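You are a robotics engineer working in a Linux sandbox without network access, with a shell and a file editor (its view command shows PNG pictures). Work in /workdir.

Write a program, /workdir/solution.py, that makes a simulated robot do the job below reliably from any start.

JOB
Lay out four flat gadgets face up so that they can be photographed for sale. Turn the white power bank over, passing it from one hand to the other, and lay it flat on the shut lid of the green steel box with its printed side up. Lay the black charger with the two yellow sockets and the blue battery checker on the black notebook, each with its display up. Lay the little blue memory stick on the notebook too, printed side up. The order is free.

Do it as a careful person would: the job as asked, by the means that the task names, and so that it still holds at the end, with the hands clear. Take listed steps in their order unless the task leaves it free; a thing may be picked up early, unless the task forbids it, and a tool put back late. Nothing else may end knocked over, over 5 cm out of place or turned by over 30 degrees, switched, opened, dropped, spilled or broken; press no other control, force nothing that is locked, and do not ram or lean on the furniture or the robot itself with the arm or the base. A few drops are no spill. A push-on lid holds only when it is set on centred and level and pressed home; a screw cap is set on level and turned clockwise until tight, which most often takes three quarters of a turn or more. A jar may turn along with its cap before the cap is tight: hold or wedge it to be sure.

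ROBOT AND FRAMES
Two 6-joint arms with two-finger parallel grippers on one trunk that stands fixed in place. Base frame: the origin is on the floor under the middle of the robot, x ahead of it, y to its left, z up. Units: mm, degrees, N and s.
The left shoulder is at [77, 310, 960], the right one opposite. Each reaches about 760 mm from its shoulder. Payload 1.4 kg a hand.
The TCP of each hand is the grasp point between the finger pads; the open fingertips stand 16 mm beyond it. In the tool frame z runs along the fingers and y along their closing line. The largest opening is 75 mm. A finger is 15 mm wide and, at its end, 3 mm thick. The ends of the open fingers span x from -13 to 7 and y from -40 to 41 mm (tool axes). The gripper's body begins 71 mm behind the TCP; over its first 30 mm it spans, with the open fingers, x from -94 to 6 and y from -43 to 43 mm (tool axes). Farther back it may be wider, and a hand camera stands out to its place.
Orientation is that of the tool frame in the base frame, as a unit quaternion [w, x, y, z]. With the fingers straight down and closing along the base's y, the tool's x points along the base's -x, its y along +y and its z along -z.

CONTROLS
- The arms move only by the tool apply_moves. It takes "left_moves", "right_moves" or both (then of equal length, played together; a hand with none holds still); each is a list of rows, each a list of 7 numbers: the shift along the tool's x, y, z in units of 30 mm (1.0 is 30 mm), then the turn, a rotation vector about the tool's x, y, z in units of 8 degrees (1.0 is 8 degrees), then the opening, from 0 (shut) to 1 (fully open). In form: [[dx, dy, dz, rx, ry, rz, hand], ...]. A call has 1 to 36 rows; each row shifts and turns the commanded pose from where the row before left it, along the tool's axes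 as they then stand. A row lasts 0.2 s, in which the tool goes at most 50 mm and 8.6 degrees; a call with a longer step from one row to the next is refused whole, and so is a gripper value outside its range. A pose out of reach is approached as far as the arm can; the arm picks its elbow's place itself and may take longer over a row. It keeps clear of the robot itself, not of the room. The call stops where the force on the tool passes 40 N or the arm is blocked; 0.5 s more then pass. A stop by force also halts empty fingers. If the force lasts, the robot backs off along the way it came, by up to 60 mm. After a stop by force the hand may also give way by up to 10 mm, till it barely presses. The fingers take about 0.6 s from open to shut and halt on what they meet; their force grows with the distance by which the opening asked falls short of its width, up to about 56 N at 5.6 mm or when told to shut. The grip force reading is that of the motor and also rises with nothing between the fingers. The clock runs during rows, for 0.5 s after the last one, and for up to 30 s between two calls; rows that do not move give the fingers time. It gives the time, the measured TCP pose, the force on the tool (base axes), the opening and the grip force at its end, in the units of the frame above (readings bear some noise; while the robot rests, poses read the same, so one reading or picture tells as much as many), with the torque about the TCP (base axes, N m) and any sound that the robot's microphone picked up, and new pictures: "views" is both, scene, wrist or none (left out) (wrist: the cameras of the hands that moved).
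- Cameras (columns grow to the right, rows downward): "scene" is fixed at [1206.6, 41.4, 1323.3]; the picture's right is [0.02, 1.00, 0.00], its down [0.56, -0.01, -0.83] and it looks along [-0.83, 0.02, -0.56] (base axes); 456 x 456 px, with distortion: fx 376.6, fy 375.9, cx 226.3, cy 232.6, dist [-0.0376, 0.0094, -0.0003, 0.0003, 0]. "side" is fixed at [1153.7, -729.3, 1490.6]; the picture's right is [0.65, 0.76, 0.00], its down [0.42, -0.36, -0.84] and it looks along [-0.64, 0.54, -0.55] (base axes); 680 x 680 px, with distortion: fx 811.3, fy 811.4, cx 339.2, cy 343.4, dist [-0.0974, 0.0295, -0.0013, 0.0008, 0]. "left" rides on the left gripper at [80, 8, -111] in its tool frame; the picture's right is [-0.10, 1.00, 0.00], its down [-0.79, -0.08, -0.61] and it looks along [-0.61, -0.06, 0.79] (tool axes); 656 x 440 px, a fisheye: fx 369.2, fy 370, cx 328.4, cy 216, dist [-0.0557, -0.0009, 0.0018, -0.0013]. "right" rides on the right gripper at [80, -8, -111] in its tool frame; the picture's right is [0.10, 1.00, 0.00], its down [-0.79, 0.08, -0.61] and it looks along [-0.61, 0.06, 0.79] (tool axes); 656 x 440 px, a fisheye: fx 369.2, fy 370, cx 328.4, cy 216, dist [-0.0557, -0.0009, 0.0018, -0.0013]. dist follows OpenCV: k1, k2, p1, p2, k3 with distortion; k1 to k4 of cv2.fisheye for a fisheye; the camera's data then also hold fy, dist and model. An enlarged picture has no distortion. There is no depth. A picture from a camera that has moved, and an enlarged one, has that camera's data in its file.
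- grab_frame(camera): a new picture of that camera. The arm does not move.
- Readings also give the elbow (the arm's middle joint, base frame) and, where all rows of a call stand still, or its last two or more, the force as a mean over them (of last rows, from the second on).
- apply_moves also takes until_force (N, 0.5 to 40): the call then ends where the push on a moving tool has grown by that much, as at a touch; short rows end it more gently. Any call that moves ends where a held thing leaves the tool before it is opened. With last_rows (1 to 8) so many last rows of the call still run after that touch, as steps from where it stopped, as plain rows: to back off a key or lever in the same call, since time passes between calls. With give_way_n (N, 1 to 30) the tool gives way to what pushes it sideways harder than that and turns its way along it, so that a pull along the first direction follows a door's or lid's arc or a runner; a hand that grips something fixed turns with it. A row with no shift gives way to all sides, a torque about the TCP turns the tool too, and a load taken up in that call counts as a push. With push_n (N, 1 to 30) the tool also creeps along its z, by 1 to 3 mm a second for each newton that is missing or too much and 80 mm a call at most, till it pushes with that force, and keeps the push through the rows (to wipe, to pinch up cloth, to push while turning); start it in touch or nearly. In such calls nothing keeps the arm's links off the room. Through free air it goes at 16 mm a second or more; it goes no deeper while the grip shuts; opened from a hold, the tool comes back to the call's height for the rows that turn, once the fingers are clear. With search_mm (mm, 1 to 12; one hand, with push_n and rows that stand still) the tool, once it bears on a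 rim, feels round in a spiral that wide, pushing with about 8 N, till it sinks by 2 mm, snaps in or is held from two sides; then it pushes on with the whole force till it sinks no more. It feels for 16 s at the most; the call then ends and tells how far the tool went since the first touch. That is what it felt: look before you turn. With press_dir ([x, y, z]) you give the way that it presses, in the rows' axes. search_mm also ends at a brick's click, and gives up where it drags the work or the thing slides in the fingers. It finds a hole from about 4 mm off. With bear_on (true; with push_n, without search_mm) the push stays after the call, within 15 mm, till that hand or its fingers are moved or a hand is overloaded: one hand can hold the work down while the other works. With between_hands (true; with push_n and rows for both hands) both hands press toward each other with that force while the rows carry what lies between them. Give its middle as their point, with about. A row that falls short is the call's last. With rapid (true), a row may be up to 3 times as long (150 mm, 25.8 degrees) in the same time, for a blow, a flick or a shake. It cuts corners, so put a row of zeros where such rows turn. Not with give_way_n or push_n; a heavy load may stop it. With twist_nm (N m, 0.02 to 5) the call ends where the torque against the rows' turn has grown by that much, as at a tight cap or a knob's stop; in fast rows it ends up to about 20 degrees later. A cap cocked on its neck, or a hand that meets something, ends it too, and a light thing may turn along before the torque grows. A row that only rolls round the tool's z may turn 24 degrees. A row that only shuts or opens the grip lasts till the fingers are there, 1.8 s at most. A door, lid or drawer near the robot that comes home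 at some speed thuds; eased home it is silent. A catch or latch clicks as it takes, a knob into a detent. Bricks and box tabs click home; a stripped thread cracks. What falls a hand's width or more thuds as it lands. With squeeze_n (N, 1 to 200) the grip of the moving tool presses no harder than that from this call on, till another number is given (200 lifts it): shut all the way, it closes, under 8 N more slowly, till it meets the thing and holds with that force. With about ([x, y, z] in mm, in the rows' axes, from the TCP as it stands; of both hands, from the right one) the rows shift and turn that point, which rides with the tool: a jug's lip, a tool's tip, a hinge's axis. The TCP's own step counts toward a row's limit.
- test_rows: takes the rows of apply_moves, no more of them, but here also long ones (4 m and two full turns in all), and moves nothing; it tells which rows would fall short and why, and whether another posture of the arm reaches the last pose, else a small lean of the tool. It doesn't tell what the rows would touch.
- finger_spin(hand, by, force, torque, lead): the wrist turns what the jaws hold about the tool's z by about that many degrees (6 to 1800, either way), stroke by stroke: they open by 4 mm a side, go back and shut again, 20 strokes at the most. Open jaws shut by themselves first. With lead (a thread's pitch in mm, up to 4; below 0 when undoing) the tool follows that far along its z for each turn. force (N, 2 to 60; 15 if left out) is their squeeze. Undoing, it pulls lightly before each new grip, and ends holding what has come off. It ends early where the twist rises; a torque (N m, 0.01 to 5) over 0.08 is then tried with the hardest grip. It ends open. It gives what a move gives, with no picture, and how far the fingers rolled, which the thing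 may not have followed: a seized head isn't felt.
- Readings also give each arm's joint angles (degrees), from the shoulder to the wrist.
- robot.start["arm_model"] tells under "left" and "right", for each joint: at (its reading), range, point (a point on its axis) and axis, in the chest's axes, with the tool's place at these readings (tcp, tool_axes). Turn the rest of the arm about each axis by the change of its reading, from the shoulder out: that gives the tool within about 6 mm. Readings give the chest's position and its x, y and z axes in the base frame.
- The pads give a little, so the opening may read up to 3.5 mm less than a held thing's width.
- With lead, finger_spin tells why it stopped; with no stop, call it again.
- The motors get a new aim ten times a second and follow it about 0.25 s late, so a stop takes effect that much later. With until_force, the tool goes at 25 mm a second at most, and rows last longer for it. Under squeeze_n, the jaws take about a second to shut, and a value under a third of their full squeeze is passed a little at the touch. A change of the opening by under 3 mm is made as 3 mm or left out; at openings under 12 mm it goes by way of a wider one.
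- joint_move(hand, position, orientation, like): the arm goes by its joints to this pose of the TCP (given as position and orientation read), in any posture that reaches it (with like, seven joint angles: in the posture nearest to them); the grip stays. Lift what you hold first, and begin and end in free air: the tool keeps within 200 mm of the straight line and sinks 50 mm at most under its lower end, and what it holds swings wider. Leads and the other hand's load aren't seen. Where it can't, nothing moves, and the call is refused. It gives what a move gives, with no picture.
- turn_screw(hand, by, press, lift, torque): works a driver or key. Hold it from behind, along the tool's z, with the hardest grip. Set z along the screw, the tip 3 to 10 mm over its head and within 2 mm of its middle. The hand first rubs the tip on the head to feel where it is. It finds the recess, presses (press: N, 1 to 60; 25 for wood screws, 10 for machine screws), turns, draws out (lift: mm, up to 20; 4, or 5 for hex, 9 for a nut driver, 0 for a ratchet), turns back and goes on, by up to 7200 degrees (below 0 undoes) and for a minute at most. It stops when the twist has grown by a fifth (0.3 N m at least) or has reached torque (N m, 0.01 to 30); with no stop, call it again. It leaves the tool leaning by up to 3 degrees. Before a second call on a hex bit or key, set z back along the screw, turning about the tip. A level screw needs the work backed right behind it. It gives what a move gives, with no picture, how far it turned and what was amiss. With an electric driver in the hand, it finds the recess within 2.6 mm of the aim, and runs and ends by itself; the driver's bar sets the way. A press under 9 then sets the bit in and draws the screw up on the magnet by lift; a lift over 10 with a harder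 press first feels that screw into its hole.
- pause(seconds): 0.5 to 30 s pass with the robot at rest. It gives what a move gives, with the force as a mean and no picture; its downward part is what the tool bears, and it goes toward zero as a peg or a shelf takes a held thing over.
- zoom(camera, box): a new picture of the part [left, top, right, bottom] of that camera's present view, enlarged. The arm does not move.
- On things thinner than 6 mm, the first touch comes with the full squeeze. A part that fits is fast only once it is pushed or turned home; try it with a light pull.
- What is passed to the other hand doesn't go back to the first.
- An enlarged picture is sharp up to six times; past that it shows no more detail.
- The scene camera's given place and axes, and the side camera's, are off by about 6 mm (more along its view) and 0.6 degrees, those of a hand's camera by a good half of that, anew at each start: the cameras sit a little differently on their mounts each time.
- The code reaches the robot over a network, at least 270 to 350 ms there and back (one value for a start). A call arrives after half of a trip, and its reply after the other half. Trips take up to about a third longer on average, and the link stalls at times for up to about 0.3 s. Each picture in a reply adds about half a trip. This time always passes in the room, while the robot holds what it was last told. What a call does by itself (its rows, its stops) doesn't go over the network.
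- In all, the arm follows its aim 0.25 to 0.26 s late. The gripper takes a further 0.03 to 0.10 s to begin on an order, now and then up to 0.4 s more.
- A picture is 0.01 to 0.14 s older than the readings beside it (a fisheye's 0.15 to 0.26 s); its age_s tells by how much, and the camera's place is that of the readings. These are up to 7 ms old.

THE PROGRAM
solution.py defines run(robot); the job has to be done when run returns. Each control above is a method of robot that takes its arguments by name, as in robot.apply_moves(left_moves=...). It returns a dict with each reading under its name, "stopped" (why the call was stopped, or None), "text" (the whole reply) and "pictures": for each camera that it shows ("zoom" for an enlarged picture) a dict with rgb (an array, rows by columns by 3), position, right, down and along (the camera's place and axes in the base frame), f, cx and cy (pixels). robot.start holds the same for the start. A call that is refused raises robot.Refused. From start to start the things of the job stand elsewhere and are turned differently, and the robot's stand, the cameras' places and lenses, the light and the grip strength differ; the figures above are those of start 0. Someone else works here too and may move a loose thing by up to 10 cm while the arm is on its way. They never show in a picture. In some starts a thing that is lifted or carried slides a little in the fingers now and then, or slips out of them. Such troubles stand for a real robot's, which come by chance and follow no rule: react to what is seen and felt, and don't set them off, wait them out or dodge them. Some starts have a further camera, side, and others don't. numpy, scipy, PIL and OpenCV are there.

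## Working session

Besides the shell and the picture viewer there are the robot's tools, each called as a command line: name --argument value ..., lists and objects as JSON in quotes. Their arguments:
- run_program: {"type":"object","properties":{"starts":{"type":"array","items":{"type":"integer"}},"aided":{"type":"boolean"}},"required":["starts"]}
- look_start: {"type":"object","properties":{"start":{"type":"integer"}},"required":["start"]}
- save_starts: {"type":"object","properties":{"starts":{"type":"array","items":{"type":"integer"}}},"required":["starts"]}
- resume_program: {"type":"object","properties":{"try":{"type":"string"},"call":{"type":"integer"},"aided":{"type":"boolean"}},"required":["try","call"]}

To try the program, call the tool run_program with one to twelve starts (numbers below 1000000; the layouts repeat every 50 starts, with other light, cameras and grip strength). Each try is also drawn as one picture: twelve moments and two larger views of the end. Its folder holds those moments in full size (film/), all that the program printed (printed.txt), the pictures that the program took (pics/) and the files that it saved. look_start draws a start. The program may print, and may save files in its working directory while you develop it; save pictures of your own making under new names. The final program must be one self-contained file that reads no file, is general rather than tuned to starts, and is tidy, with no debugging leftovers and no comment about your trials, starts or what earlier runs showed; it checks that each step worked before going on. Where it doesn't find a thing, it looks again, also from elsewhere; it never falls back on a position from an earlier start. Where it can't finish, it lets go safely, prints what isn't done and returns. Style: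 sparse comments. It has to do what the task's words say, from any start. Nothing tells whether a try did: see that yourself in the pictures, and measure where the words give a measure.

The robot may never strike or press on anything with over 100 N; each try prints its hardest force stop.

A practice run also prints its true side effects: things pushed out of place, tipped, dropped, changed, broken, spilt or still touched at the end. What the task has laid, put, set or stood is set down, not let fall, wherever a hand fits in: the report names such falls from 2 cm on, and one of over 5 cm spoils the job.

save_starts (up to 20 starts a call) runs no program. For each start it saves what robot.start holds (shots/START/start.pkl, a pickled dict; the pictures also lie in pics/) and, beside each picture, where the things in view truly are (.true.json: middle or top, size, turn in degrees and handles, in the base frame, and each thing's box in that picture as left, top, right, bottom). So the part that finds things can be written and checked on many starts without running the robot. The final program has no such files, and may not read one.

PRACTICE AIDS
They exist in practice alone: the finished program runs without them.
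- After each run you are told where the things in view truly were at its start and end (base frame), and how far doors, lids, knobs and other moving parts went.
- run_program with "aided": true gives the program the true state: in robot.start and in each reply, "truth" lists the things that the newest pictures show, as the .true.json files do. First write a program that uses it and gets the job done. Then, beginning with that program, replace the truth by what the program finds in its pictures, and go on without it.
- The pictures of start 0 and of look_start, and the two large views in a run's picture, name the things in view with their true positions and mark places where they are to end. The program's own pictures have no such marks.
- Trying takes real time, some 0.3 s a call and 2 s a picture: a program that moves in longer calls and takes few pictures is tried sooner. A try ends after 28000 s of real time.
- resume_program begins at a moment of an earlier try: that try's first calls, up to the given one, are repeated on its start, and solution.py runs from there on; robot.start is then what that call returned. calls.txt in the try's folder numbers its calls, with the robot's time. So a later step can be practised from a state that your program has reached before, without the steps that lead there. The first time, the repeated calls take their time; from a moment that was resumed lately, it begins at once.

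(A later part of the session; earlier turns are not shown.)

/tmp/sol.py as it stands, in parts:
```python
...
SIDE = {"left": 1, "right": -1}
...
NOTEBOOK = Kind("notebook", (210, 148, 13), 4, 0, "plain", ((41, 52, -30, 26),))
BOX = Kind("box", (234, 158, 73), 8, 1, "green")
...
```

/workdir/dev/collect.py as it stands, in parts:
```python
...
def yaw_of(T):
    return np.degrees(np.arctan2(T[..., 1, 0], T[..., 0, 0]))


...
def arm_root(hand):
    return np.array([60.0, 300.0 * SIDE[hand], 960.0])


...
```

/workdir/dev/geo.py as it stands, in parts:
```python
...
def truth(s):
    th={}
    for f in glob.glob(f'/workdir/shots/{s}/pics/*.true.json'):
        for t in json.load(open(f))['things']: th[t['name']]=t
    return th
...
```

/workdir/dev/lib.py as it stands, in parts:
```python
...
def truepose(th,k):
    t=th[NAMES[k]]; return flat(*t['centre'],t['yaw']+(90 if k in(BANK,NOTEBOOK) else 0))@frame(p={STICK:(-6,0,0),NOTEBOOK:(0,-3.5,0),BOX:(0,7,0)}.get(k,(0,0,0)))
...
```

```bash
cd /workdir; cat > dev/lg.sh <<'EOF'
#!/bin/bash
# brief log
grep -vE "line\(|trim\(|park\(|<- None at|travel\(|look |approach\(|let_go|touch_down|  <- |sight\(|survey\(|carry\(|pick\(|recheck\(|set_width|sight_held" /workdir/runs/$1/log.txt | grep -vE "!! (approach|pick|carry|gadget_step|bank_step|lay|slide)" | cut -c1-${2:-190}
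EOF
chmod +x dev/lg.sh; dev/lg.sh 010_start26 | head -70; echo; dev/lg.sh 010_start11 | head -90
```

```text
  10    5.7 gadget_step((charger, checker, memory stick))
  10    5.7   plan_gadget((charger, checker, memory stick)) -> Carry(checker,left,cost 14.4,to [632.8 17.6 742.0 y-5.4],grasp <-7.7 0.0 9.0 az-0.0 t-40.0 r0.0>,notebook) 
  12   20.7           settle checker [419.5 63.8 729.0 y-7.0] -> ([417.1 54.5 729.0 y-7.0], 1.14)
  14   23.7           settle checker [419.5 63.8 729.0 y-7.0] -> ([419.2 63.6 729.0 y-7.0], 1.13)
  17   30.4     lay(left, [632.8 17.6 742.0 y-5.4], notebook)
  19   33.9         settle notebook [677.6 -28.8 726.5 y-5.4] -> ([678.2 -28.8 726.5 y-5.4], 0.92)
  34   50.4   settle notebook [677.6 -28.8 726.5 y-5.4] -> ([677.8 -28.8 726.5 y-5.4], 0.81)
  34   50.4 gadget_step((charger, memory stick))
  34   50.4   plan_gadget((charger, memory stick)) -> Carry(memory stick,right,cost 31.3,to [603.5 -71.0 737.5 y-5.4],grasp <-8.0 0.0 13.0 az-0.0 t-27.0 r0.0>,notebook) 
  36   58.4           settle memory stick [529.9 -254.6 724.5 y-45.2] -> ([542.7 -250.6 724.5 y-45.9], 0.98)
  38   61.3           settle memory stick [529.9 -254.6 724.5 y-45.9] -> ([530.8 -256.7 724.5 y-45.6], 0.94)
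  40   63.5           settle memory stick [529.9 -254.6 724.5 y-45.6] -> ([530.4 -254.7 724.5 y-44.4], 0.93)
  43   70.0     lay(right, [603.5 -71.0 737.5 y-5.4], notebook)
  45   73.9         settle notebook [677.8 -28.8 726.5 y-5.4] -> ([678.9 -29.0 726.5 y-5.5], 0.93)
  62   93.8   settle notebook [677.8 -28.8 726.5 y-5.4] -> ([677.9 -28.8 726.5 y-5.4], 0.78)
  62   93.8   settle memory stick [603.5 -71.0 737.5 y-5.4] -> ([599.3 -69.7 737.5 y-6.9], 0.84)
  62   93.8 gadget_step((charger))
  62   93.8   plan_gadget((charger)) -> None 
  62   93.8   plan_slide(charger, (left, right)) -> (right, <475.8 -114.7 769.0 az-75.0 t-0.0 r0.0>, [ 0. 20.  0.]) 
  62   93.8   slide(charger, right, <475.8 -114.7 769.0 az-75.0 t-0.0 r0.0>, [ 0. 20.  0.])
  64  103.3         settle charger [475.8 -114.7 736.5 y-18.6] -> ([477.9 -113.9 736.5 y-18.6], 1.17)
  66  106.5         settle charger [475.8 -114.7 736.5 y-18.6] -> ([475.5 -114.6 736.5 y-19.0], 1.16)
  78  119.0   settle notebook [677.9 -28.8 726.5 y-5.4] -> ([678.0 -28.8 726.5 y-5.4], 0.77)
  78  119.0 gadget_step((charger))
  78  119.0   plan_gadget((charger)) -> None 
  78  119.0   plan_slide(charger, (left, right)) -> (right, <475.4 -107.7 769.0 az-75.0 t-0.0 r0.0>, [ 0. 20.  0.]) 
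  78  119.0   slide(charger, right, <475.4 -107.7 769.0 az-75.0 t-0.0 r0.0>, [ 0. 20.  0.])
  80  129.0         settle charger [475.4 -107.7 736.5 y-19.6] -> ([476.4 -107.3 736.5 y-20.0], 1.17)
  82  132.1         settle charger [475.4 -107.7 736.5 y-20.0] -> ([475.1 -107.9 736.5 y-20.0], 1.17)
  93  144.8   settle notebook [678.0 -28.8 726.5 y-5.4] -> ([677.9 -28.9 726.5 y-5.4], 0.78)
  93  144.8 gadget_step((charger))
  93  144.8   plan_gadget((charger)) -> None 
  93  144.8   plan_slide(charger, (left, right)) -> (right, <474.8 -101.7 769.0 az-75.0 t-0.0 r0.0>, [ 0. 20.  0.]) 
  93  144.8   slide(charger, right, <474.8 -101.7 769.0 az-75.0 t-0.0 r0.0>, [ 0. 20.  0.])
  95  153.6         settle charger [474.8 -101.7 736.5 y-20.6] -> ([475.2 -101.3 736.5 y-20.6], 1.17)
  97  156.8         settle charger [474.8 -101.7 736.5 y-20.6] -> ([475.0 -102.0 736.5 y-21.2], 1.16)
 108  169.4   settle notebook [677.9 -28.9 726.5 y-5.4] -> ([677.8 -28.9 726.5 y-5.4], 0.78)
 108  169.4   settle memory stick [599.4 -69.8 737.5 y-6.6] -> ([599.2 -69.7 737.5 y-6.5], 0.84)
 108  169.4 gadget_step((charger))
 108  169.4   plan_gadget((charger)) -> None 
 108  169.4   plan_slide(charger, (left, right)) -> (right, <475.2 -97.3 769.0 az-75.0 t-0.0 r0.0>, [ 0. 20.  0.]) 
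 108  169.4   slide(charger, right, <475.2 -97.3 769.0 az-75.0 t-0.0 r0.0>, [ 0. 20.  0.])
 110  178.1         settle charger [475.2 -97.3 736.5 y-20.8] -> ([474.8 -96.9 736.5 y-20.8], 1.17)
 112  181.2         settle charger [475.2 -97.3 736.5 y-20.8] -> ([475.3 -97.6 736.5 y-21.2], 1.17)
 123  193.8   settle notebook [677.8 -28.9 726.5 y-5.4] -> ([677.9 -28.8 726.5 y-5.4], 0.78)
 123  193.8 gadget_step((charger))
 123  193.8   plan_gadget((charger)) -> None 
 123  193.8   plan_slide(charger, (left, right)) -> (right, <475.0 -92.2 769.0 az-75.0 t-0.0 r0.0>, [  0. -20.   0.]) 
 123  193.8   slide(charger, right, <475.0 -92.2 769.0 az-75.0 t-0.0 r0.0>, [  0. -20.   0.])
 125  202.2         settle charger [475.0 -92.2 736.5 y-20.8] -> ([475.1 -91.9 736.5 y-20.8], 1.17)
 127  205.3         settle charger [475.0 -92.2 736.5 y-20.8] -> ([474.9 -92.4 736.5 y-21.2], 1.17)
 139  219.8   settle notebook [677.9 -28.8 726.5 y-5.4] -> ([678.0 -28.9 726.5 y-5.4], 0.78)
 139  219.8   settle memory stick [600.5 -69.8 737.5 y-6.4] -> ([599.3 -69.7 737.5 y-6.3], 0.85)
 139  219.8 gadget_step((charger))
 139  219.8   plan_gadget((charger)) -> None 
 139  219.8   plan_slide(charger, (left, right)) -> (right, <474.8 -99.6 769.0 az-75.0 t-0.0 r0.0>, [ 0. 20.  0.]) 
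 139  219.8   slide(charger, right, <474.8 -99.6 769.0 az-75.0 t-0.0 r0.0>, [ 0. 20.  0.])
 141  228.1         settle charger [474.8 -99.6 736.5 y-18.2] -> ([474.7 -99.0 736.5 y-18.2], 1.17)
 143  231.3         settle charger [474.8 -99.6 736.5 y-18.2] -> ([474.8 -99.6 736.5 y-18.8], 1.16)
 154  243.7   settle notebook [678.0 -28.9 726.5 y-5.4] -> ([678.0 -28.9 726.5 y-5.4], 0.79)
 154  243.7 gadget_step((charger))
 154  243.7   plan_gadget((charger)) -> None 
 154  243.7   plan_slide(charger, (left, right)) -> (right, <477.3 -91.3 769.0 az-75.0 t-0.0 r0.0>, [  0. -20.   0.]) 
 154  243.7   slide(charger, right, <477.3 -91.3 769.0 az-75.0 t-0.0 r0.0>, [  0. -20.   0.])
 156  252.5         settle charger [477.3 -91.3 736.5 y-14.4] -> ([477.3 -91.3 736.5 y-14.8], 1.17)
 158  255.6         settle charger [477.3 -91.3 736.5 y-14.8] -> ([477.1 -91.2 736.5 y-15.2], 1.17)
 170  269.9   settle notebook [678.0 -28.9 726.5 y-5.4] -> ([677.9 -28.9 726.5 y-5.4], 0.79)
 170  269.9   settle charger [479.4 -110.8 736.5 y-15.2] -> ([475.2 -103.9 736.5 y-11.8], 0.81)
 170  269.9   settle memory stick [600.6 -69.9 737.5 y-4.1] -> ([599.2 -69.7 737.5 y-5.8], 0.85)
 170  269.9 gadget_step((charger))

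  10    5.8 gadget_step((charger, checker, memory stick))
  10    5.8   plan_gadget((charger, checker, memory stick)) -> Carry(memory stick,right,cost 7.7,to [585.7 -11.7 737.5 y-171.6],grasp <8.0 -0.0 13.0 az180.0 t-27.0 r0.0>,notebook) 
  12   19.8           settle memory stick [434.3 -298.9 724.5 y-123.6] -> ([435.1 -302.7 724.5 y-124.2], 0.73)
  14   22.6           settle memory stick [434.3 -298.9 724.5 y-124.2] -> ([434.4 -298.1 724.5 y-124.0], 0.44)
  14   22.6           !! sight: Setback the memory stick isn't where it was
  14   22.6 recover()
  26   33.5 gadget_step((charger, checker, memory stick))
  26   33.5   plan_gadget((charger, checker, memory stick)) -> Carry(memory stick,right,cost 7.7,to [585.7 -11.8 737.5 y-171.6],grasp <8.0 -0.0 13.0 az180.0 t-27.0 r0.0>,notebook) 
  28   42.3           settle memory stick [434.3 -299.0 724.5 y-123.6] -> ([434.4 -299.3 724.5 y-124.7], 0.70)
  30   45.1           settle memory stick [434.3 -299.0 724.5 y-124.7] -> ([434.4 -297.5 724.5 y-124.3], 0.44)
  30   45.1           !! sight: Setback the memory stick isn't where it was
  30   45.1 recover()
  44   58.3 gadget_step((charger, checker, memory stick))
  44   58.3   plan_gadget((charger, checker, memory stick)) -> Carry(memory stick,right,cost 7.7,to [585.7 -11.8 737.5 y-171.6],grasp <8.0 -0.0 13.0 az180.0 t-27.0 r0.0>,notebook) 
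  46   66.6           settle memory stick [434.3 -298.9 724.5 y-123.7] -> ([434.1 -299.0 724.5 y-124.3], 0.73)
  48   69.4           settle memory stick [434.3 -298.9 724.5 y-124.3] -> ([434.4 -297.5 724.5 y-124.4], 0.44)
  48   69.4           !! sight: Setback the memory stick isn't where it was
  48   69.4 recover()
  59   80.1 gadget_step((charger, checker, memory stick))
  59   80.1   plan_gadget((charger, checker, memory stick)) -> Carry(memory stick,right,cost 7.7,to [585.7 -11.8 737.5 y-171.6],grasp <8.0 -0.0 13.0 az180.0 t-27.0 r0.0>,notebook) 
  61   87.5           settle memory stick [434.3 -299.0 724.5 y-123.7] -> ([434.9 -298.3 724.5 y-124.3], 0.71)
  63   90.3           settle memory stick [434.3 -299.0 724.5 y-124.3] -> ([434.6 -298.0 724.5 y-124.3], 0.43)
  63   90.3           !! sight: Setback the memory stick isn't where it was
  63   90.3 recover()
  76  102.8 gadget_step((charger, checker, memory stick))
  76  102.8   plan_gadget((charger, checker, memory stick)) -> Carry(memory stick,right,cost 7.7,to [585.7 -11.8 737.5 y-171.6],grasp <8.0 -0.0 13.0 az180.0 t-27.0 r0.0>,notebook) 
  78  111.4           settle memory stick [434.3 -299.0 724.5 y-123.6] -> ([434.0 -299.2 724.5 y-124.0], 0.73)
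  80  114.2           settle memory stick [434.3 -299.0 724.5 y-124.0] -> ([434.4 -298.1 724.5 y-124.3], 0.44)
  80  114.2           !! sight: Setback the memory stick isn't where it was
  80  114.2 recover()
  91  125.0 gadget_step((charger, checker, memory stick))
  91  125.0   plan_gadget((charger, checker, memory stick)) -> Carry(memory stick,right,cost 7.7,to [585.7 -11.8 737.5 y-171.6],grasp <8.0 -0.0 13.0 az180.0 t-27.0 r0.0>,notebook) 
  93  132.6           settle memory stick [434.3 -298.9 724.5 y-123.7] -> ([434.5 -299.4 724.5 y-124.1], 0.72)
  95  135.4           settle memory stick [434.3 -298.9 724.5 y-124.1] -> ([434.4 -297.8 724.5 y-124.1], 0.43)
  95  135.4           !! sight: Setback the memory stick isn't where it was
  95  135.4 recover()
 107  148.1 gadget_step((charger, checker, memory stick))
 107  148.1   plan_gadget((charger, checker, memory stick)) -> Carry(memory stick,right,cost 7.7,to [585.7 -11.8 737.5 y-171.6],grasp <8.0 -0.0 13.0 az180.0 t-27.0 r0.0>,notebook) 
 109  155.6           settle memory stick [434.3 -299.0 724.5 y-123.6] -> ([434.0 -298.9 724.5 y-124.4], 0.71)
 111  158.4           settle memory stick [434.3 -299.0 724.5 y-124.4] -> ([434.6 -297.6 724.5 y-124.2], 0.45)
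 114  164.6     lay(right, [585.7 -11.8 737.5 y-171.6], notebook)
 116  169.5         settle notebook [607.5 -15.6 726.5 y98.4] -> ([607.4 -15.6 726.5 y98.4], 0.94)
 130  186.7 gadget_step((charger, checker))
 130  186.7   plan_gadget((charger, checker)) -> Carry(checker,left,cost 7.1,to [584.4 44.7 742.0 y-171.6],grasp <6.3 -0.0 10.0 az180.0 t-27.0 r0.0>,notebook) 
 132  193.9           settle checker [348.1 94.2 729.0 y-118.6] -> ([344.3 88.3 729.0 y-118.6], 1.14)
 134  196.7           settle checker [348.1 94.2 729.0 y-118.6] -> ([349.3 95.3 729.0 y-119.0], 1.15)
 137  203.3     lay(left, [584.4 44.7 742.0 y-171.6], notebook)
 139  207.0         settle notebook [607.5 -15.6 726.5 y98.4] -> ([607.3 -15.7 726.5 y98.4], 0.93)
 153  223.1 gadget_step((charger))
 153  223.1   plan_gadget((charger)) -> Carry(charger,right,cost 6.4,to [360.0 -195.0 736.5 y-60.0],grasp <3.0 -0.0 6.5 az180.0 t-0.0 r0.0>,None) 
 155  229.3           settle charger [309.8 -222.3 736.5 y-166.4] -> ([312.5 -217.5 736.5 y-166.4], 1.18)
 157  232.4           settle charger [309.8 -222.3 736.5 y-166.4] -> ([309.8 -222.1 736.5 y-166.4], 1.17)
 161  241.5     lay(right, [360.0 -195.0 736.5 y-60.0], None)
 174  259.9 gadget_step((charger))
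 174  259.9   plan_gadget((charger)) -> Carry(charger,right,cost 1.6,to [608.7 -72.1 749.5 y-171.5],grasp <3.9 -0.0 7.0 az180.0 t-27.0 r0.0>,notebook) 
 176  268.3           settle charger [358.8 -194.9 736.5 y-60.8] -> ([358.4 -192.7 736.5 y-59.4], 1.14)
 178  270.9           settle charger [358.8 -194.9 736.5 y-59.4] -> ([358.0 -192.7 736.5 y-59.8], 0.91)
 182  279.5     lay(right, [608.7 -72.1 749.5 y-171.5], notebook)
 184  284.8         settle notebook [607.3 -15.7 726.5 y98.5] -> ([607.3 -15.7 726.5 y98.4], 0.90)
 199  303.2   settle notebook [607.3 -15.7 726.5 y98.5] -> ([607.3 -15.8 726.5 y-81.6], 0.79)
 199  303.2 bank_step()
 199  303.2   plan_slide(power bank, (right)) -> (right, <428.1 153.2 752.5 az45.0 t-27.0 r0.0>, [-20. -40.   0.]) 
 199  303.2   slide(power bank, right, <428.1 153.2 752.5 az45.0 t-27.0 r0.0>, [-20. -40.   0.])
 201  311.1         settle power bank [432.9 158.0 728.0 y165.0] -> ([431.9 161.9 728.0 y165.1], 0.96)
 203  314.1         settle power bank [432.9 158.0 728.0 y165.1] -> ([425.1 144.2 728.0 y175.1], 0.29)
 203  314.1         !! sight: Setback the power bank isn't where it was
 203  314.1 recover()
 214  326.0   settle notebook [607.3 -15.8 726.5 y-81.6] -> ([607.3 -15.7 726.5 y-81.6], 0.78)
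 214  326.0   settle power bank [432.9 158.0 728.0 y165.1] -> ([431.2 148.5 728.0 y162.1], 0.04)
 214  326.0 bank_step()
 214  326.0   plan_slide(power bank, (right)) -> (right, <358.5 153.2 752.6 az-60.0 t10.0 r0.0>, [ 10. -30.   0.]) 
 214  326.0   slide(power bank, right, <358.5 153.2 752.6 az-60.0 t10.0 r0.0>, [ 10. -30.   0.])
 216  334.8         settle power bank [357.2 155.4 728.0 y165.5] -> ([357.9 155.3 728.0 y165.7], 0.98)
 218  337.9         settle power bank [357.2 155.4 728.0 y165.7] -> ([356.7 155.5 728.0 y165.6], 0.90)
 230  353.5   settle notebook [607.3 -15.7 726.5 y-81.6] -> ([607.3 -15.8 726.5 y-81.6], 0.79)
 230  353.5 bank_step()
 232  361.3         settle power bank [363.2 132.2 728.0 y168.4] -> ([363.9 132.2 728.0 y168.3], 0.87)
 235  365.5         settle power bank [363.2 132.2 728.0 y168.3] -> ([372.0 129.8 728.0 y168.3], 0.84)
 238  369.1         settle power bank [373.2 130.9 728.0 y168.3] -> ([367.0 132.2 728.0 y168.3], 0.79)
 243  375.6         settle power bank [373.2 130.9 728.0 y168.3] -> ([370.7 132.2 728.0 y168.3], 0.80)
 245  377.7         settle power bank [373.2 130.9 728.0 y168.3] -> ([373.0 130.5 728.0 y168.3], 0.81)
 249  383.9         settle power bank [373.2 130.9 728.0 y168.3] -> ([373.4 131.6 728.0 y168.4], 0.88)
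 253  389.6         settle power bank [373.2 130.9 728.0 y168.4] -> ([374.5 129.6 728.0 y168.3], 0.77)
 255  391.9         settle power bank [373.2 130.9 728.0 y168.3] -> ([373.0 130.7 728.0 y168.3], 0.78)
 260  401.6   pass_over(power bank)
 260  401.6     plan_pass(power bank, <-26.3 0.0 9.4 az-0.0 t-27.0 r0.0>, ([ 13.3  -0.  -10.1] [ 39.    0.  175.7])) -> ([400. -60. 850.] [ 87.8  23.5 -23.5]) 
 263  410.7       snap [3.8 3.2 1.9] [-1.4 -0.9 -1.2] 0.85
 265  413.8       snap [ 2.   0.3 -1.4] [-0.2  0.2 -0.1] 0.65
 267  416.9       snap [-0.  -0.1  0.1] [ 0.1 -0.1  0.1] 0.65
 272  430.5   lay(left, [422.1 309.0 802.0 y0.0], box)
```

View /workdir/runs/010_start26/film.png

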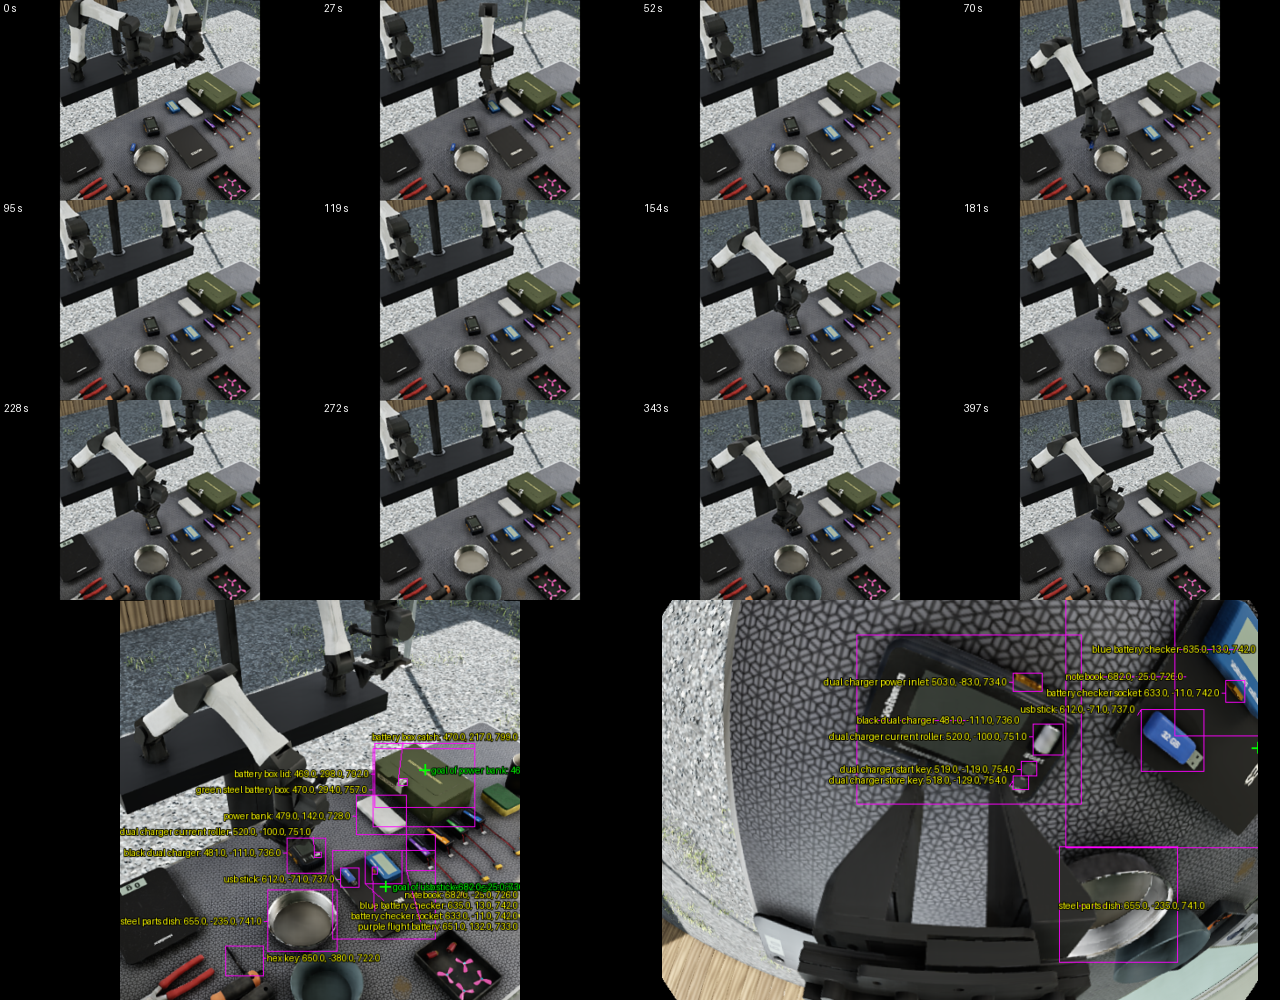

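```bash
cd /workdir; ls runs/010_start11/pics | grep -v zoom | grep png | tr '\n' ' '; python3 - <<'EOF'
import sys; sys.path.insert(0,'dev')
from lib import *
for s in range(30):
    th=truth(s); 
    try:
        n=truepose(th,NOTEBOOK); b=truepose(th,BOX)
        print(s,n[:2,3],round(yaw_of(n)),'box',b[:2,3],'d',[round(np.linalg.norm(n[:2,3]-arm_root(h)[:2])) for h in SIDE])
    except KeyError as e: print(s,'missing',e)
EOF
```

```text
000_left.png 000_right.png 000_scene.png 000_side.png 002_left.png 005_right.png 014_right.png 016_right.png 024_right.png 033_right.png 035_right.png 043_right.png 045_left.png 055_right.png 057_right.png 073_right.png 075_right.png 084_left.png 093_right.png 096_right.png 111_right.png 113_right.png 129_right.png 132_right.png 139_right.png 156_left.png 158_left.png 165_left.png 181_right.png 184_right.png 191_right.png 205_right.png 207_right.png 215_right.png 233_right.png 235_right.png 249_right.png 251_right.png 267_right.png 270_right.png 273_right.png 278_right.png 280_right.png 285_right.png 289_right.png 291_right.png 300_left.png 302_left.png 304_left.png 313_left.png 0 [582.51 -83.47] -8 box [470. 251.] d [648, 566]
1 [659.09 -11.38] -15 box [420. 301.] d [675, 665]
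2 [594.5  -62.06] 89 box [370. 251.] d [646, 585]
3 [576.82 -12.5 ] -177 box [420. 301.] d [604, 591]
4 [587.49 -98.53] 172 box [420. 251.] d [661, 565]
5 [ 476.55 -108.46] 9 box [370. 201.] d [583, 458]
6 [579.47 -83.43] 83 box [420. 251.] d [646, 563]
7 [ 582.5 -136. ] 90 box [420. 201.] d [681, 548]
8 [ 657.96 -124.36] 16 box [420. 201.] d [733, 623]
9 [553.37 -88.48] 6 box [420. 251.] d [628, 537]
10 [484.63 -16.48] -6 box [370. 301.] d [530, 511]
11 [604.47 -18.51] 98 box [420. 301.] d [631, 613]
12 [ 515.2  -125.29] 20 box [370. 201.] d [623, 488]
13 [600.  -57.5] 180 box [420. 301.] d [648, 592]
14 [ 540.  -123.5] 0 box [420. 251.] d [640, 511]
15 [585.88 -51.5 ] -178 box [370. 301.] d [633, 582]
16 [ 541.67 -100.44] 11 box [370. 201.] d [626, 521]
17 [ 590.  -123.5] 0 box [470. 251.] d [678, 559]
18 [510.24 -42.51] 176 box [370. 251.] d [566, 519]
19 [ 479.06 -139.5 ] 179 box [370. 201.] d [607, 449]
20 [ 540.  -173.5] 0 box [420. 201.] d [674, 496]
21 [576.7  -75.06] 29 box [420. 251.] d [638, 564]
22 [575.24 -80.49] 4 box [420. 251.] d [641, 560]
23 [668.  -71.5] 0 box [470. 301.] d [713, 650]
24 [523.88  -3.5 ] -2 box [420. 301.] d [554, 551]
25 [ 638.27 -140.58] -168 box [470. 201.] d [727, 600]
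26 [681.69 -28.49] -5 box [470. 301.] d [703, 678]
27 missing 'green steel battery box'
28 [ 566.51 -134.47] -8 box [420. 201.] d [667, 533]
29 [626.14 -58.69] 161 box [470. 251.] d [670, 615]
```

```bash
cd /workdir; python3 - <<'EOF'
import cv2,numpy as np
d='runs/010_start11/pics/'
ims=[cv2.imread(d+f+'.png') for f in ['014_right','016_right','270_right','273_right']]
cv2.imwrite('v/a.png',np.vstack([np.hstack(ims[:2]),np.hstack(ims[2:])]))
EOF
sed -n '/ 230  353.5 bank_step/,/pass_over/p' runs/010_start11/log.txt | cut -c1-170
```

```text
 230  353.5 bank_step()
 230  353.5   pick(right, power bank, <27.5 -0.0 10.0 az180.0 t-27.0 r0.0>)
 230  353.5     approach(right, power bank, <27.5 -0.0 10.0 az180.0 t-27.0 r0.0>, 75, (3, 1.00, 3, 1.20, 1.20, 1.20))
 230  353.5       travel(right, <326.5 139.8 795.6 az-11.6 t-27.0 r0.0>, 75)
 231  361.3         <- None at <328.0 138.9 795.3 az-11.5 t-26.9 r0.3> w74.7 F[ -3.5 -11.4   0.3]
 231  361.3       sight(right, power bank)
 232  361.3         look right dlevel [ 0.6 -0.1  0.3  0.1]
 232  361.3         settle power bank [363.2 132.2 728.0 y168.4] -> ([363.9 132.2 728.0 y168.3], 0.87)
 232  361.3         <- 0.00 [363.2 132.2 728.0 y168.3] hand <327.0 139.0 795.3 az-11.4 t-26.7 r0.2> res [-1.2 -1.9 -1.1 -0.3  0.2 -0.1]
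 233  364.1       line(right, <336.2 137.8 759.0 az-11.7 t-27.0 r0.0>, 12) -> None at <335.4 139.6 760.2 az-11.5 t-27.0 r0.4> w74.7 F[-1.5 -3.2  3.1]
 234  365.5         line(right, <336.2 137.8 759.0 az-11.7 t-27.0 r0.0>) -> None at <335.7 138.0 758.5 az-11.5 t-26.9 r0.1> w74.7 F[ 0.  -1.4  1.1]
 234  365.5       trim(right, <336.2 137.8 759.0 az-11.7 t-27.0 r0.0>) -> True [-0.8 -0.1 -0.2  0.2 -0.1  0.1]
 234  365.5       sight(right, power bank)
 235  365.5         look right dlevel [-0.2 -0.1  0.   0.2]
 235  365.5         settle power bank [363.2 132.2 728.0 y168.3] -> ([372.0 129.8 728.0 y168.3], 0.84)
 235  365.5         <- 10.09 [373.2 130.9 728.0 y168.3] hand <336.9 139.6 758.3 az-11.2 t-26.9 r0.1> res [-0.  -0.  -1.1 -0.3  0.1  0.1]
 236  367.6       line(right, <346.2 136.5 759.0 az-11.7 t-27.0 r0.0>, 12) -> None at <344.7 135.0 757.9 az-11.2 t-27.1 r-0.4> w74.7 F[-1.6 -3.7  0.4]
 237  369.1         line(right, <346.2 136.5 759.0 az-11.7 t-27.0 r0.0>) -> None at <346.1 137.3 757.8 az-12.0 t-27.1 r-0.1> w74.7 F[-4.  -7.6  1.2]
 237  369.1       trim(right, <346.2 136.5 759.0 az-11.7 t-27.0 r0.0>) -> True [-0.8 -0.8 -0.9 -0.2  0.1 -0.2]
 237  369.1       sight(right, power bank)
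 238  369.1         look right dlevel [ 0.1 -0.  -0.1  0.1]
 238  369.1         settle power bank [373.2 130.9 728.0 y168.3] -> ([367.0 132.2 728.0 y168.3], 0.79)
 238  369.1         <- 0.00 [373.2 130.9 728.0 y168.3] hand <352.4 136.2 758.0 az-11.9 t-27.1 r-0.1> res [ 5.5 -0.8 -0.8 -0.2  0.1  0.2]
 239  371.2       line(right, <346.2 136.5 759.0 az-11.7 t-27.0 r0.0>, 12) -> None at <348.9 137.2 755.7 az-12.0 t-26.9 r-0.1> w74.7 F[ 2.8  5.2 -0.2]
 240  372.6         line(right, <346.2 136.5 759.0 az-11.7 t-27.0 r0.0>) -> None at <346.1 134.2 754.5 az-11.9 t-26.7 r-0.4> w74.7 F[ 3.4  4.4 -2.1]
 241  374.1         line(right, <346.2 136.5 759.0 az-11.7 t-27.0 r0.0>) -> None at <344.8 134.8 755.8 az-11.7 t-26.8 r-0.4> w74.7 F[ 0.8  0.6 -2.5]
 242  375.6         line(right, <346.2 136.5 759.0 az-11.7 t-27.0 r0.0>) -> None at <346.3 136.4 759.1 az-11.8 t-27.1 r-0.0> w74.7 F[ 1.2  2.2 -2.4]
 242  375.6       trim(right, <346.2 136.5 759.0 az-11.7 t-27.0 r0.0>) -> True [ 0.1  0.1  0.  -0.   0.1 -0. ]
 242  375.6       sight(right, power bank)
 243  375.6         look right dlevel [-1.1 -0.1  0.1 -0.3]
 243  375.6         settle power bank [373.2 130.9 728.0 y168.3] -> ([370.7 132.2 728.0 y168.3], 0.80)
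 243  375.6         <- 0.00 [373.2 130.9 728.0 y168.3] hand <348.6 134.3 757.8 az-12.1 t-27.1 r-0.1> res [ 6.7 -2.5 -1.9 -0.3  0.1 -0.1]
 244  377.7       line(right, <346.2 136.5 759.0 az-11.7 t-27.0 r0.0>, 12) -> None at <346.4 136.6 759.7 az-11.7 t-27.0 r0.1> w74.7 F[ 3.8  7.9 -4.2]
 244  377.7       trim(right, <346.2 136.5 759.0 az-11.7 t-27.0 r0.0>) -> True [ 0.4 -0.1  0.6  0.1  0.  -0. ]
 244  377.7       sight(right, power bank)
 245  377.7         look right dlevel [ 0.3  0.   0.  -0. ]
 245  377.7         settle power bank [373.2 130.9 728.0 y168.3] -> ([373.0 130.5 728.0 y168.3], 0.81)
 245  377.7         <- 0.00 [373.2 130.9 728.0 y168.3] hand <346.6 136.9 760.0 az-11.7 t-27.0 r0.1> res [ 5.7 -1.8 -1.4 -0.2  0.1 -0.1]
 245  377.7       <- <346.2 136.5 738.0 az-11.7 t-27.0 r0.0> 
 246  380.6     line(right, <346.2 136.5 738.0 az-11.7 t-27.0 r0.0>, 5) -> None at <347.7 139.5 747.4 az-11.8 t-27.4 r0.9> w74.7 F[ 0.4 -0.1  1.4]
 247  382.5     line(right, <346.2 136.5 773.0 az-11.7 t-27.0 r0.0>) -> None at <345.5 136.3 773.1 az-11.4 t-27.1 r-0.1> w74.7 F[-0.1 -1.3 -2.2]
 247  382.5     approach(right, power bank, <27.5 -0.0 10.0 az180.0 t-27.0 r0.0>, 75, (3, 1.00, 3, 1.20, 1.20, 1.20))
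 247  382.5       travel(right, <336.5 138.5 795.6 az-11.7 t-27.0 r0.0>, 75)
 248  383.9         <- None at <336.6 138.5 795.8 az-11.5 t-26.8 r-0.0> w74.7 F[ 4.6  8.4 -2.2]
 248  383.9       sight(right, power bank)
 249  383.9         look right dlevel [-0.3 -0.  -0.   0. ]
 249  383.9         settle power bank [373.2 130.9 728.0 y168.3] -> ([373.4 131.6 728.0 y168.4], 0.88)
 249  383.9         <- 0.00 [373.2 130.9 728.0 y168.4] hand <336.5 137.9 795.5 az-11.4 t-26.8 r-0.0> res [ 3.8 -2.  -1.4 -0.1  0.  -0.1]
 250  386.7       line(right, <346.2 136.5 759.0 az-11.6 t-27.0 r0.0>, 12) -> None at <345.5 139.3 765.0 az-11.6 t-27.3 r0.5> w74.7 F[-1.4 -2.7  1.4]
 251  388.2         line(right, <346.2 136.5 759.0 az-11.6 t-27.0 r0.0>) -> None at <346.3 138.5 761.5 az-11.4 t-27.3 r0.5> w74.7 F[-1.5 -2.6  1.6]
 252  389.6         line(right, <346.2 136.5 759.0 az-11.6 t-27.0 r0.0>) -> None at <346.0 136.9 760.2 az-11.4 t-27.2 r0.2> w74.7 F[-2.2 -4.3  0.5]
 252  389.6       trim(right, <346.2 136.5 759.0 az-11.6 t-27.0 r0.0>) -> True [ 0.2 -0.3  1.2  0.3  0.2  0.1]
 252  389.6       sight(right, power bank)
 253  389.6         look right dlevel [0.6 0.1 0.  0.2]
 253  389.6         settle power bank [373.2 130.9 728.0 y168.4] -> ([374.5 129.6 728.0 y168.3], 0.77)
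 253  389.6         <- 0.00 [373.2 130.9 728.0 y168.3] hand <344.7 138.7 760.8 az-11.2 t-27.2 r0.3> res [ 1.7  0.1 -0.6 -0.   0.   0.2]
 254  391.9       line(right, <346.2 136.5 759.0 az-11.7 t-27.0 r0.0>, 12) -> None at <346.1 137.3 759.4 az-11.7 t-26.8 r0.2> w74.7 F[-2.4 -1.3  1.3]
 254  391.9       trim(right, <346.2 136.5 759.0 az-11.7 t-27.0 r0.0>) -> True [-0.1 -0.8  0.5  0.2 -0.2 -0. ]
 254  391.9       sight(right, power bank)
 255  391.9         look right dlevel [ 0.1 -0.  -0.   0. ]
 255  391.9         settle power bank [373.2 130.9 728.0 y168.3] -> ([373.0 130.7 728.0 y168.3], 0.78)
 255  391.9         <- 0.00 [373.2 130.9 728.0 y168.3] hand <346.3 137.6 759.5 az-11.6 t-26.9 r0.1> res [ 1.5  0.4 -0.5 -0.1  0.   0.2]
 255  391.9       <- <346.3 136.5 738.0 az-11.7 t-27.0 r0.0> 
 256  394.8     line(right, <346.3 136.5 738.0 az-11.7 t-27.0 r0.0>, 5) -> None at <347.6 137.4 740.7 az-11.9 t-27.0 r0.3> w74.7 F[-0.2 -0.6  2.5]
 257  396.3     line(right, <346.3 136.5 735.4 az-11.7 t-27.0 r0.0>, 4, <346.3 136.5 738.0 az-11.7 t-27.0 r0.0>) -> None at <347.8 137.1 737.5 az-12.1 t-27.0 r0.4> w74.7 
 258  397.9     set_width(right, 0) -> None at <347.6 136.9 737.4 az-11.9 t-27.0 r0.3> w67.6 F[-1.3 -1.6  2.1]
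 259  400.0     line(right, <347.6 136.9 759.4 az-11.9 t-27.0 r0.3>, 6) -> None at <343.3 128.6 744.4 az-12.1 t-26.2 r-1.7> w67.6 F[ 0.7  2.  -4.5]
 260  401.6       line(right, <347.6 136.9 759.4 az-11.9 t-27.0 r0.3>) -> None at <345.9 135.5 755.2 az-11.9 t-26.5 r0.0> w67.6 F[ 1.9  5.9 -3.8]
 260  401.6     trim(right, <347.6 136.9 759.4 az-11.9 t-27.0 r0.3>) -> True [-3.1  1.7 -3.1 -0.2 -0.4  0.2]
 260  401.6   pass_over(power bank)
```

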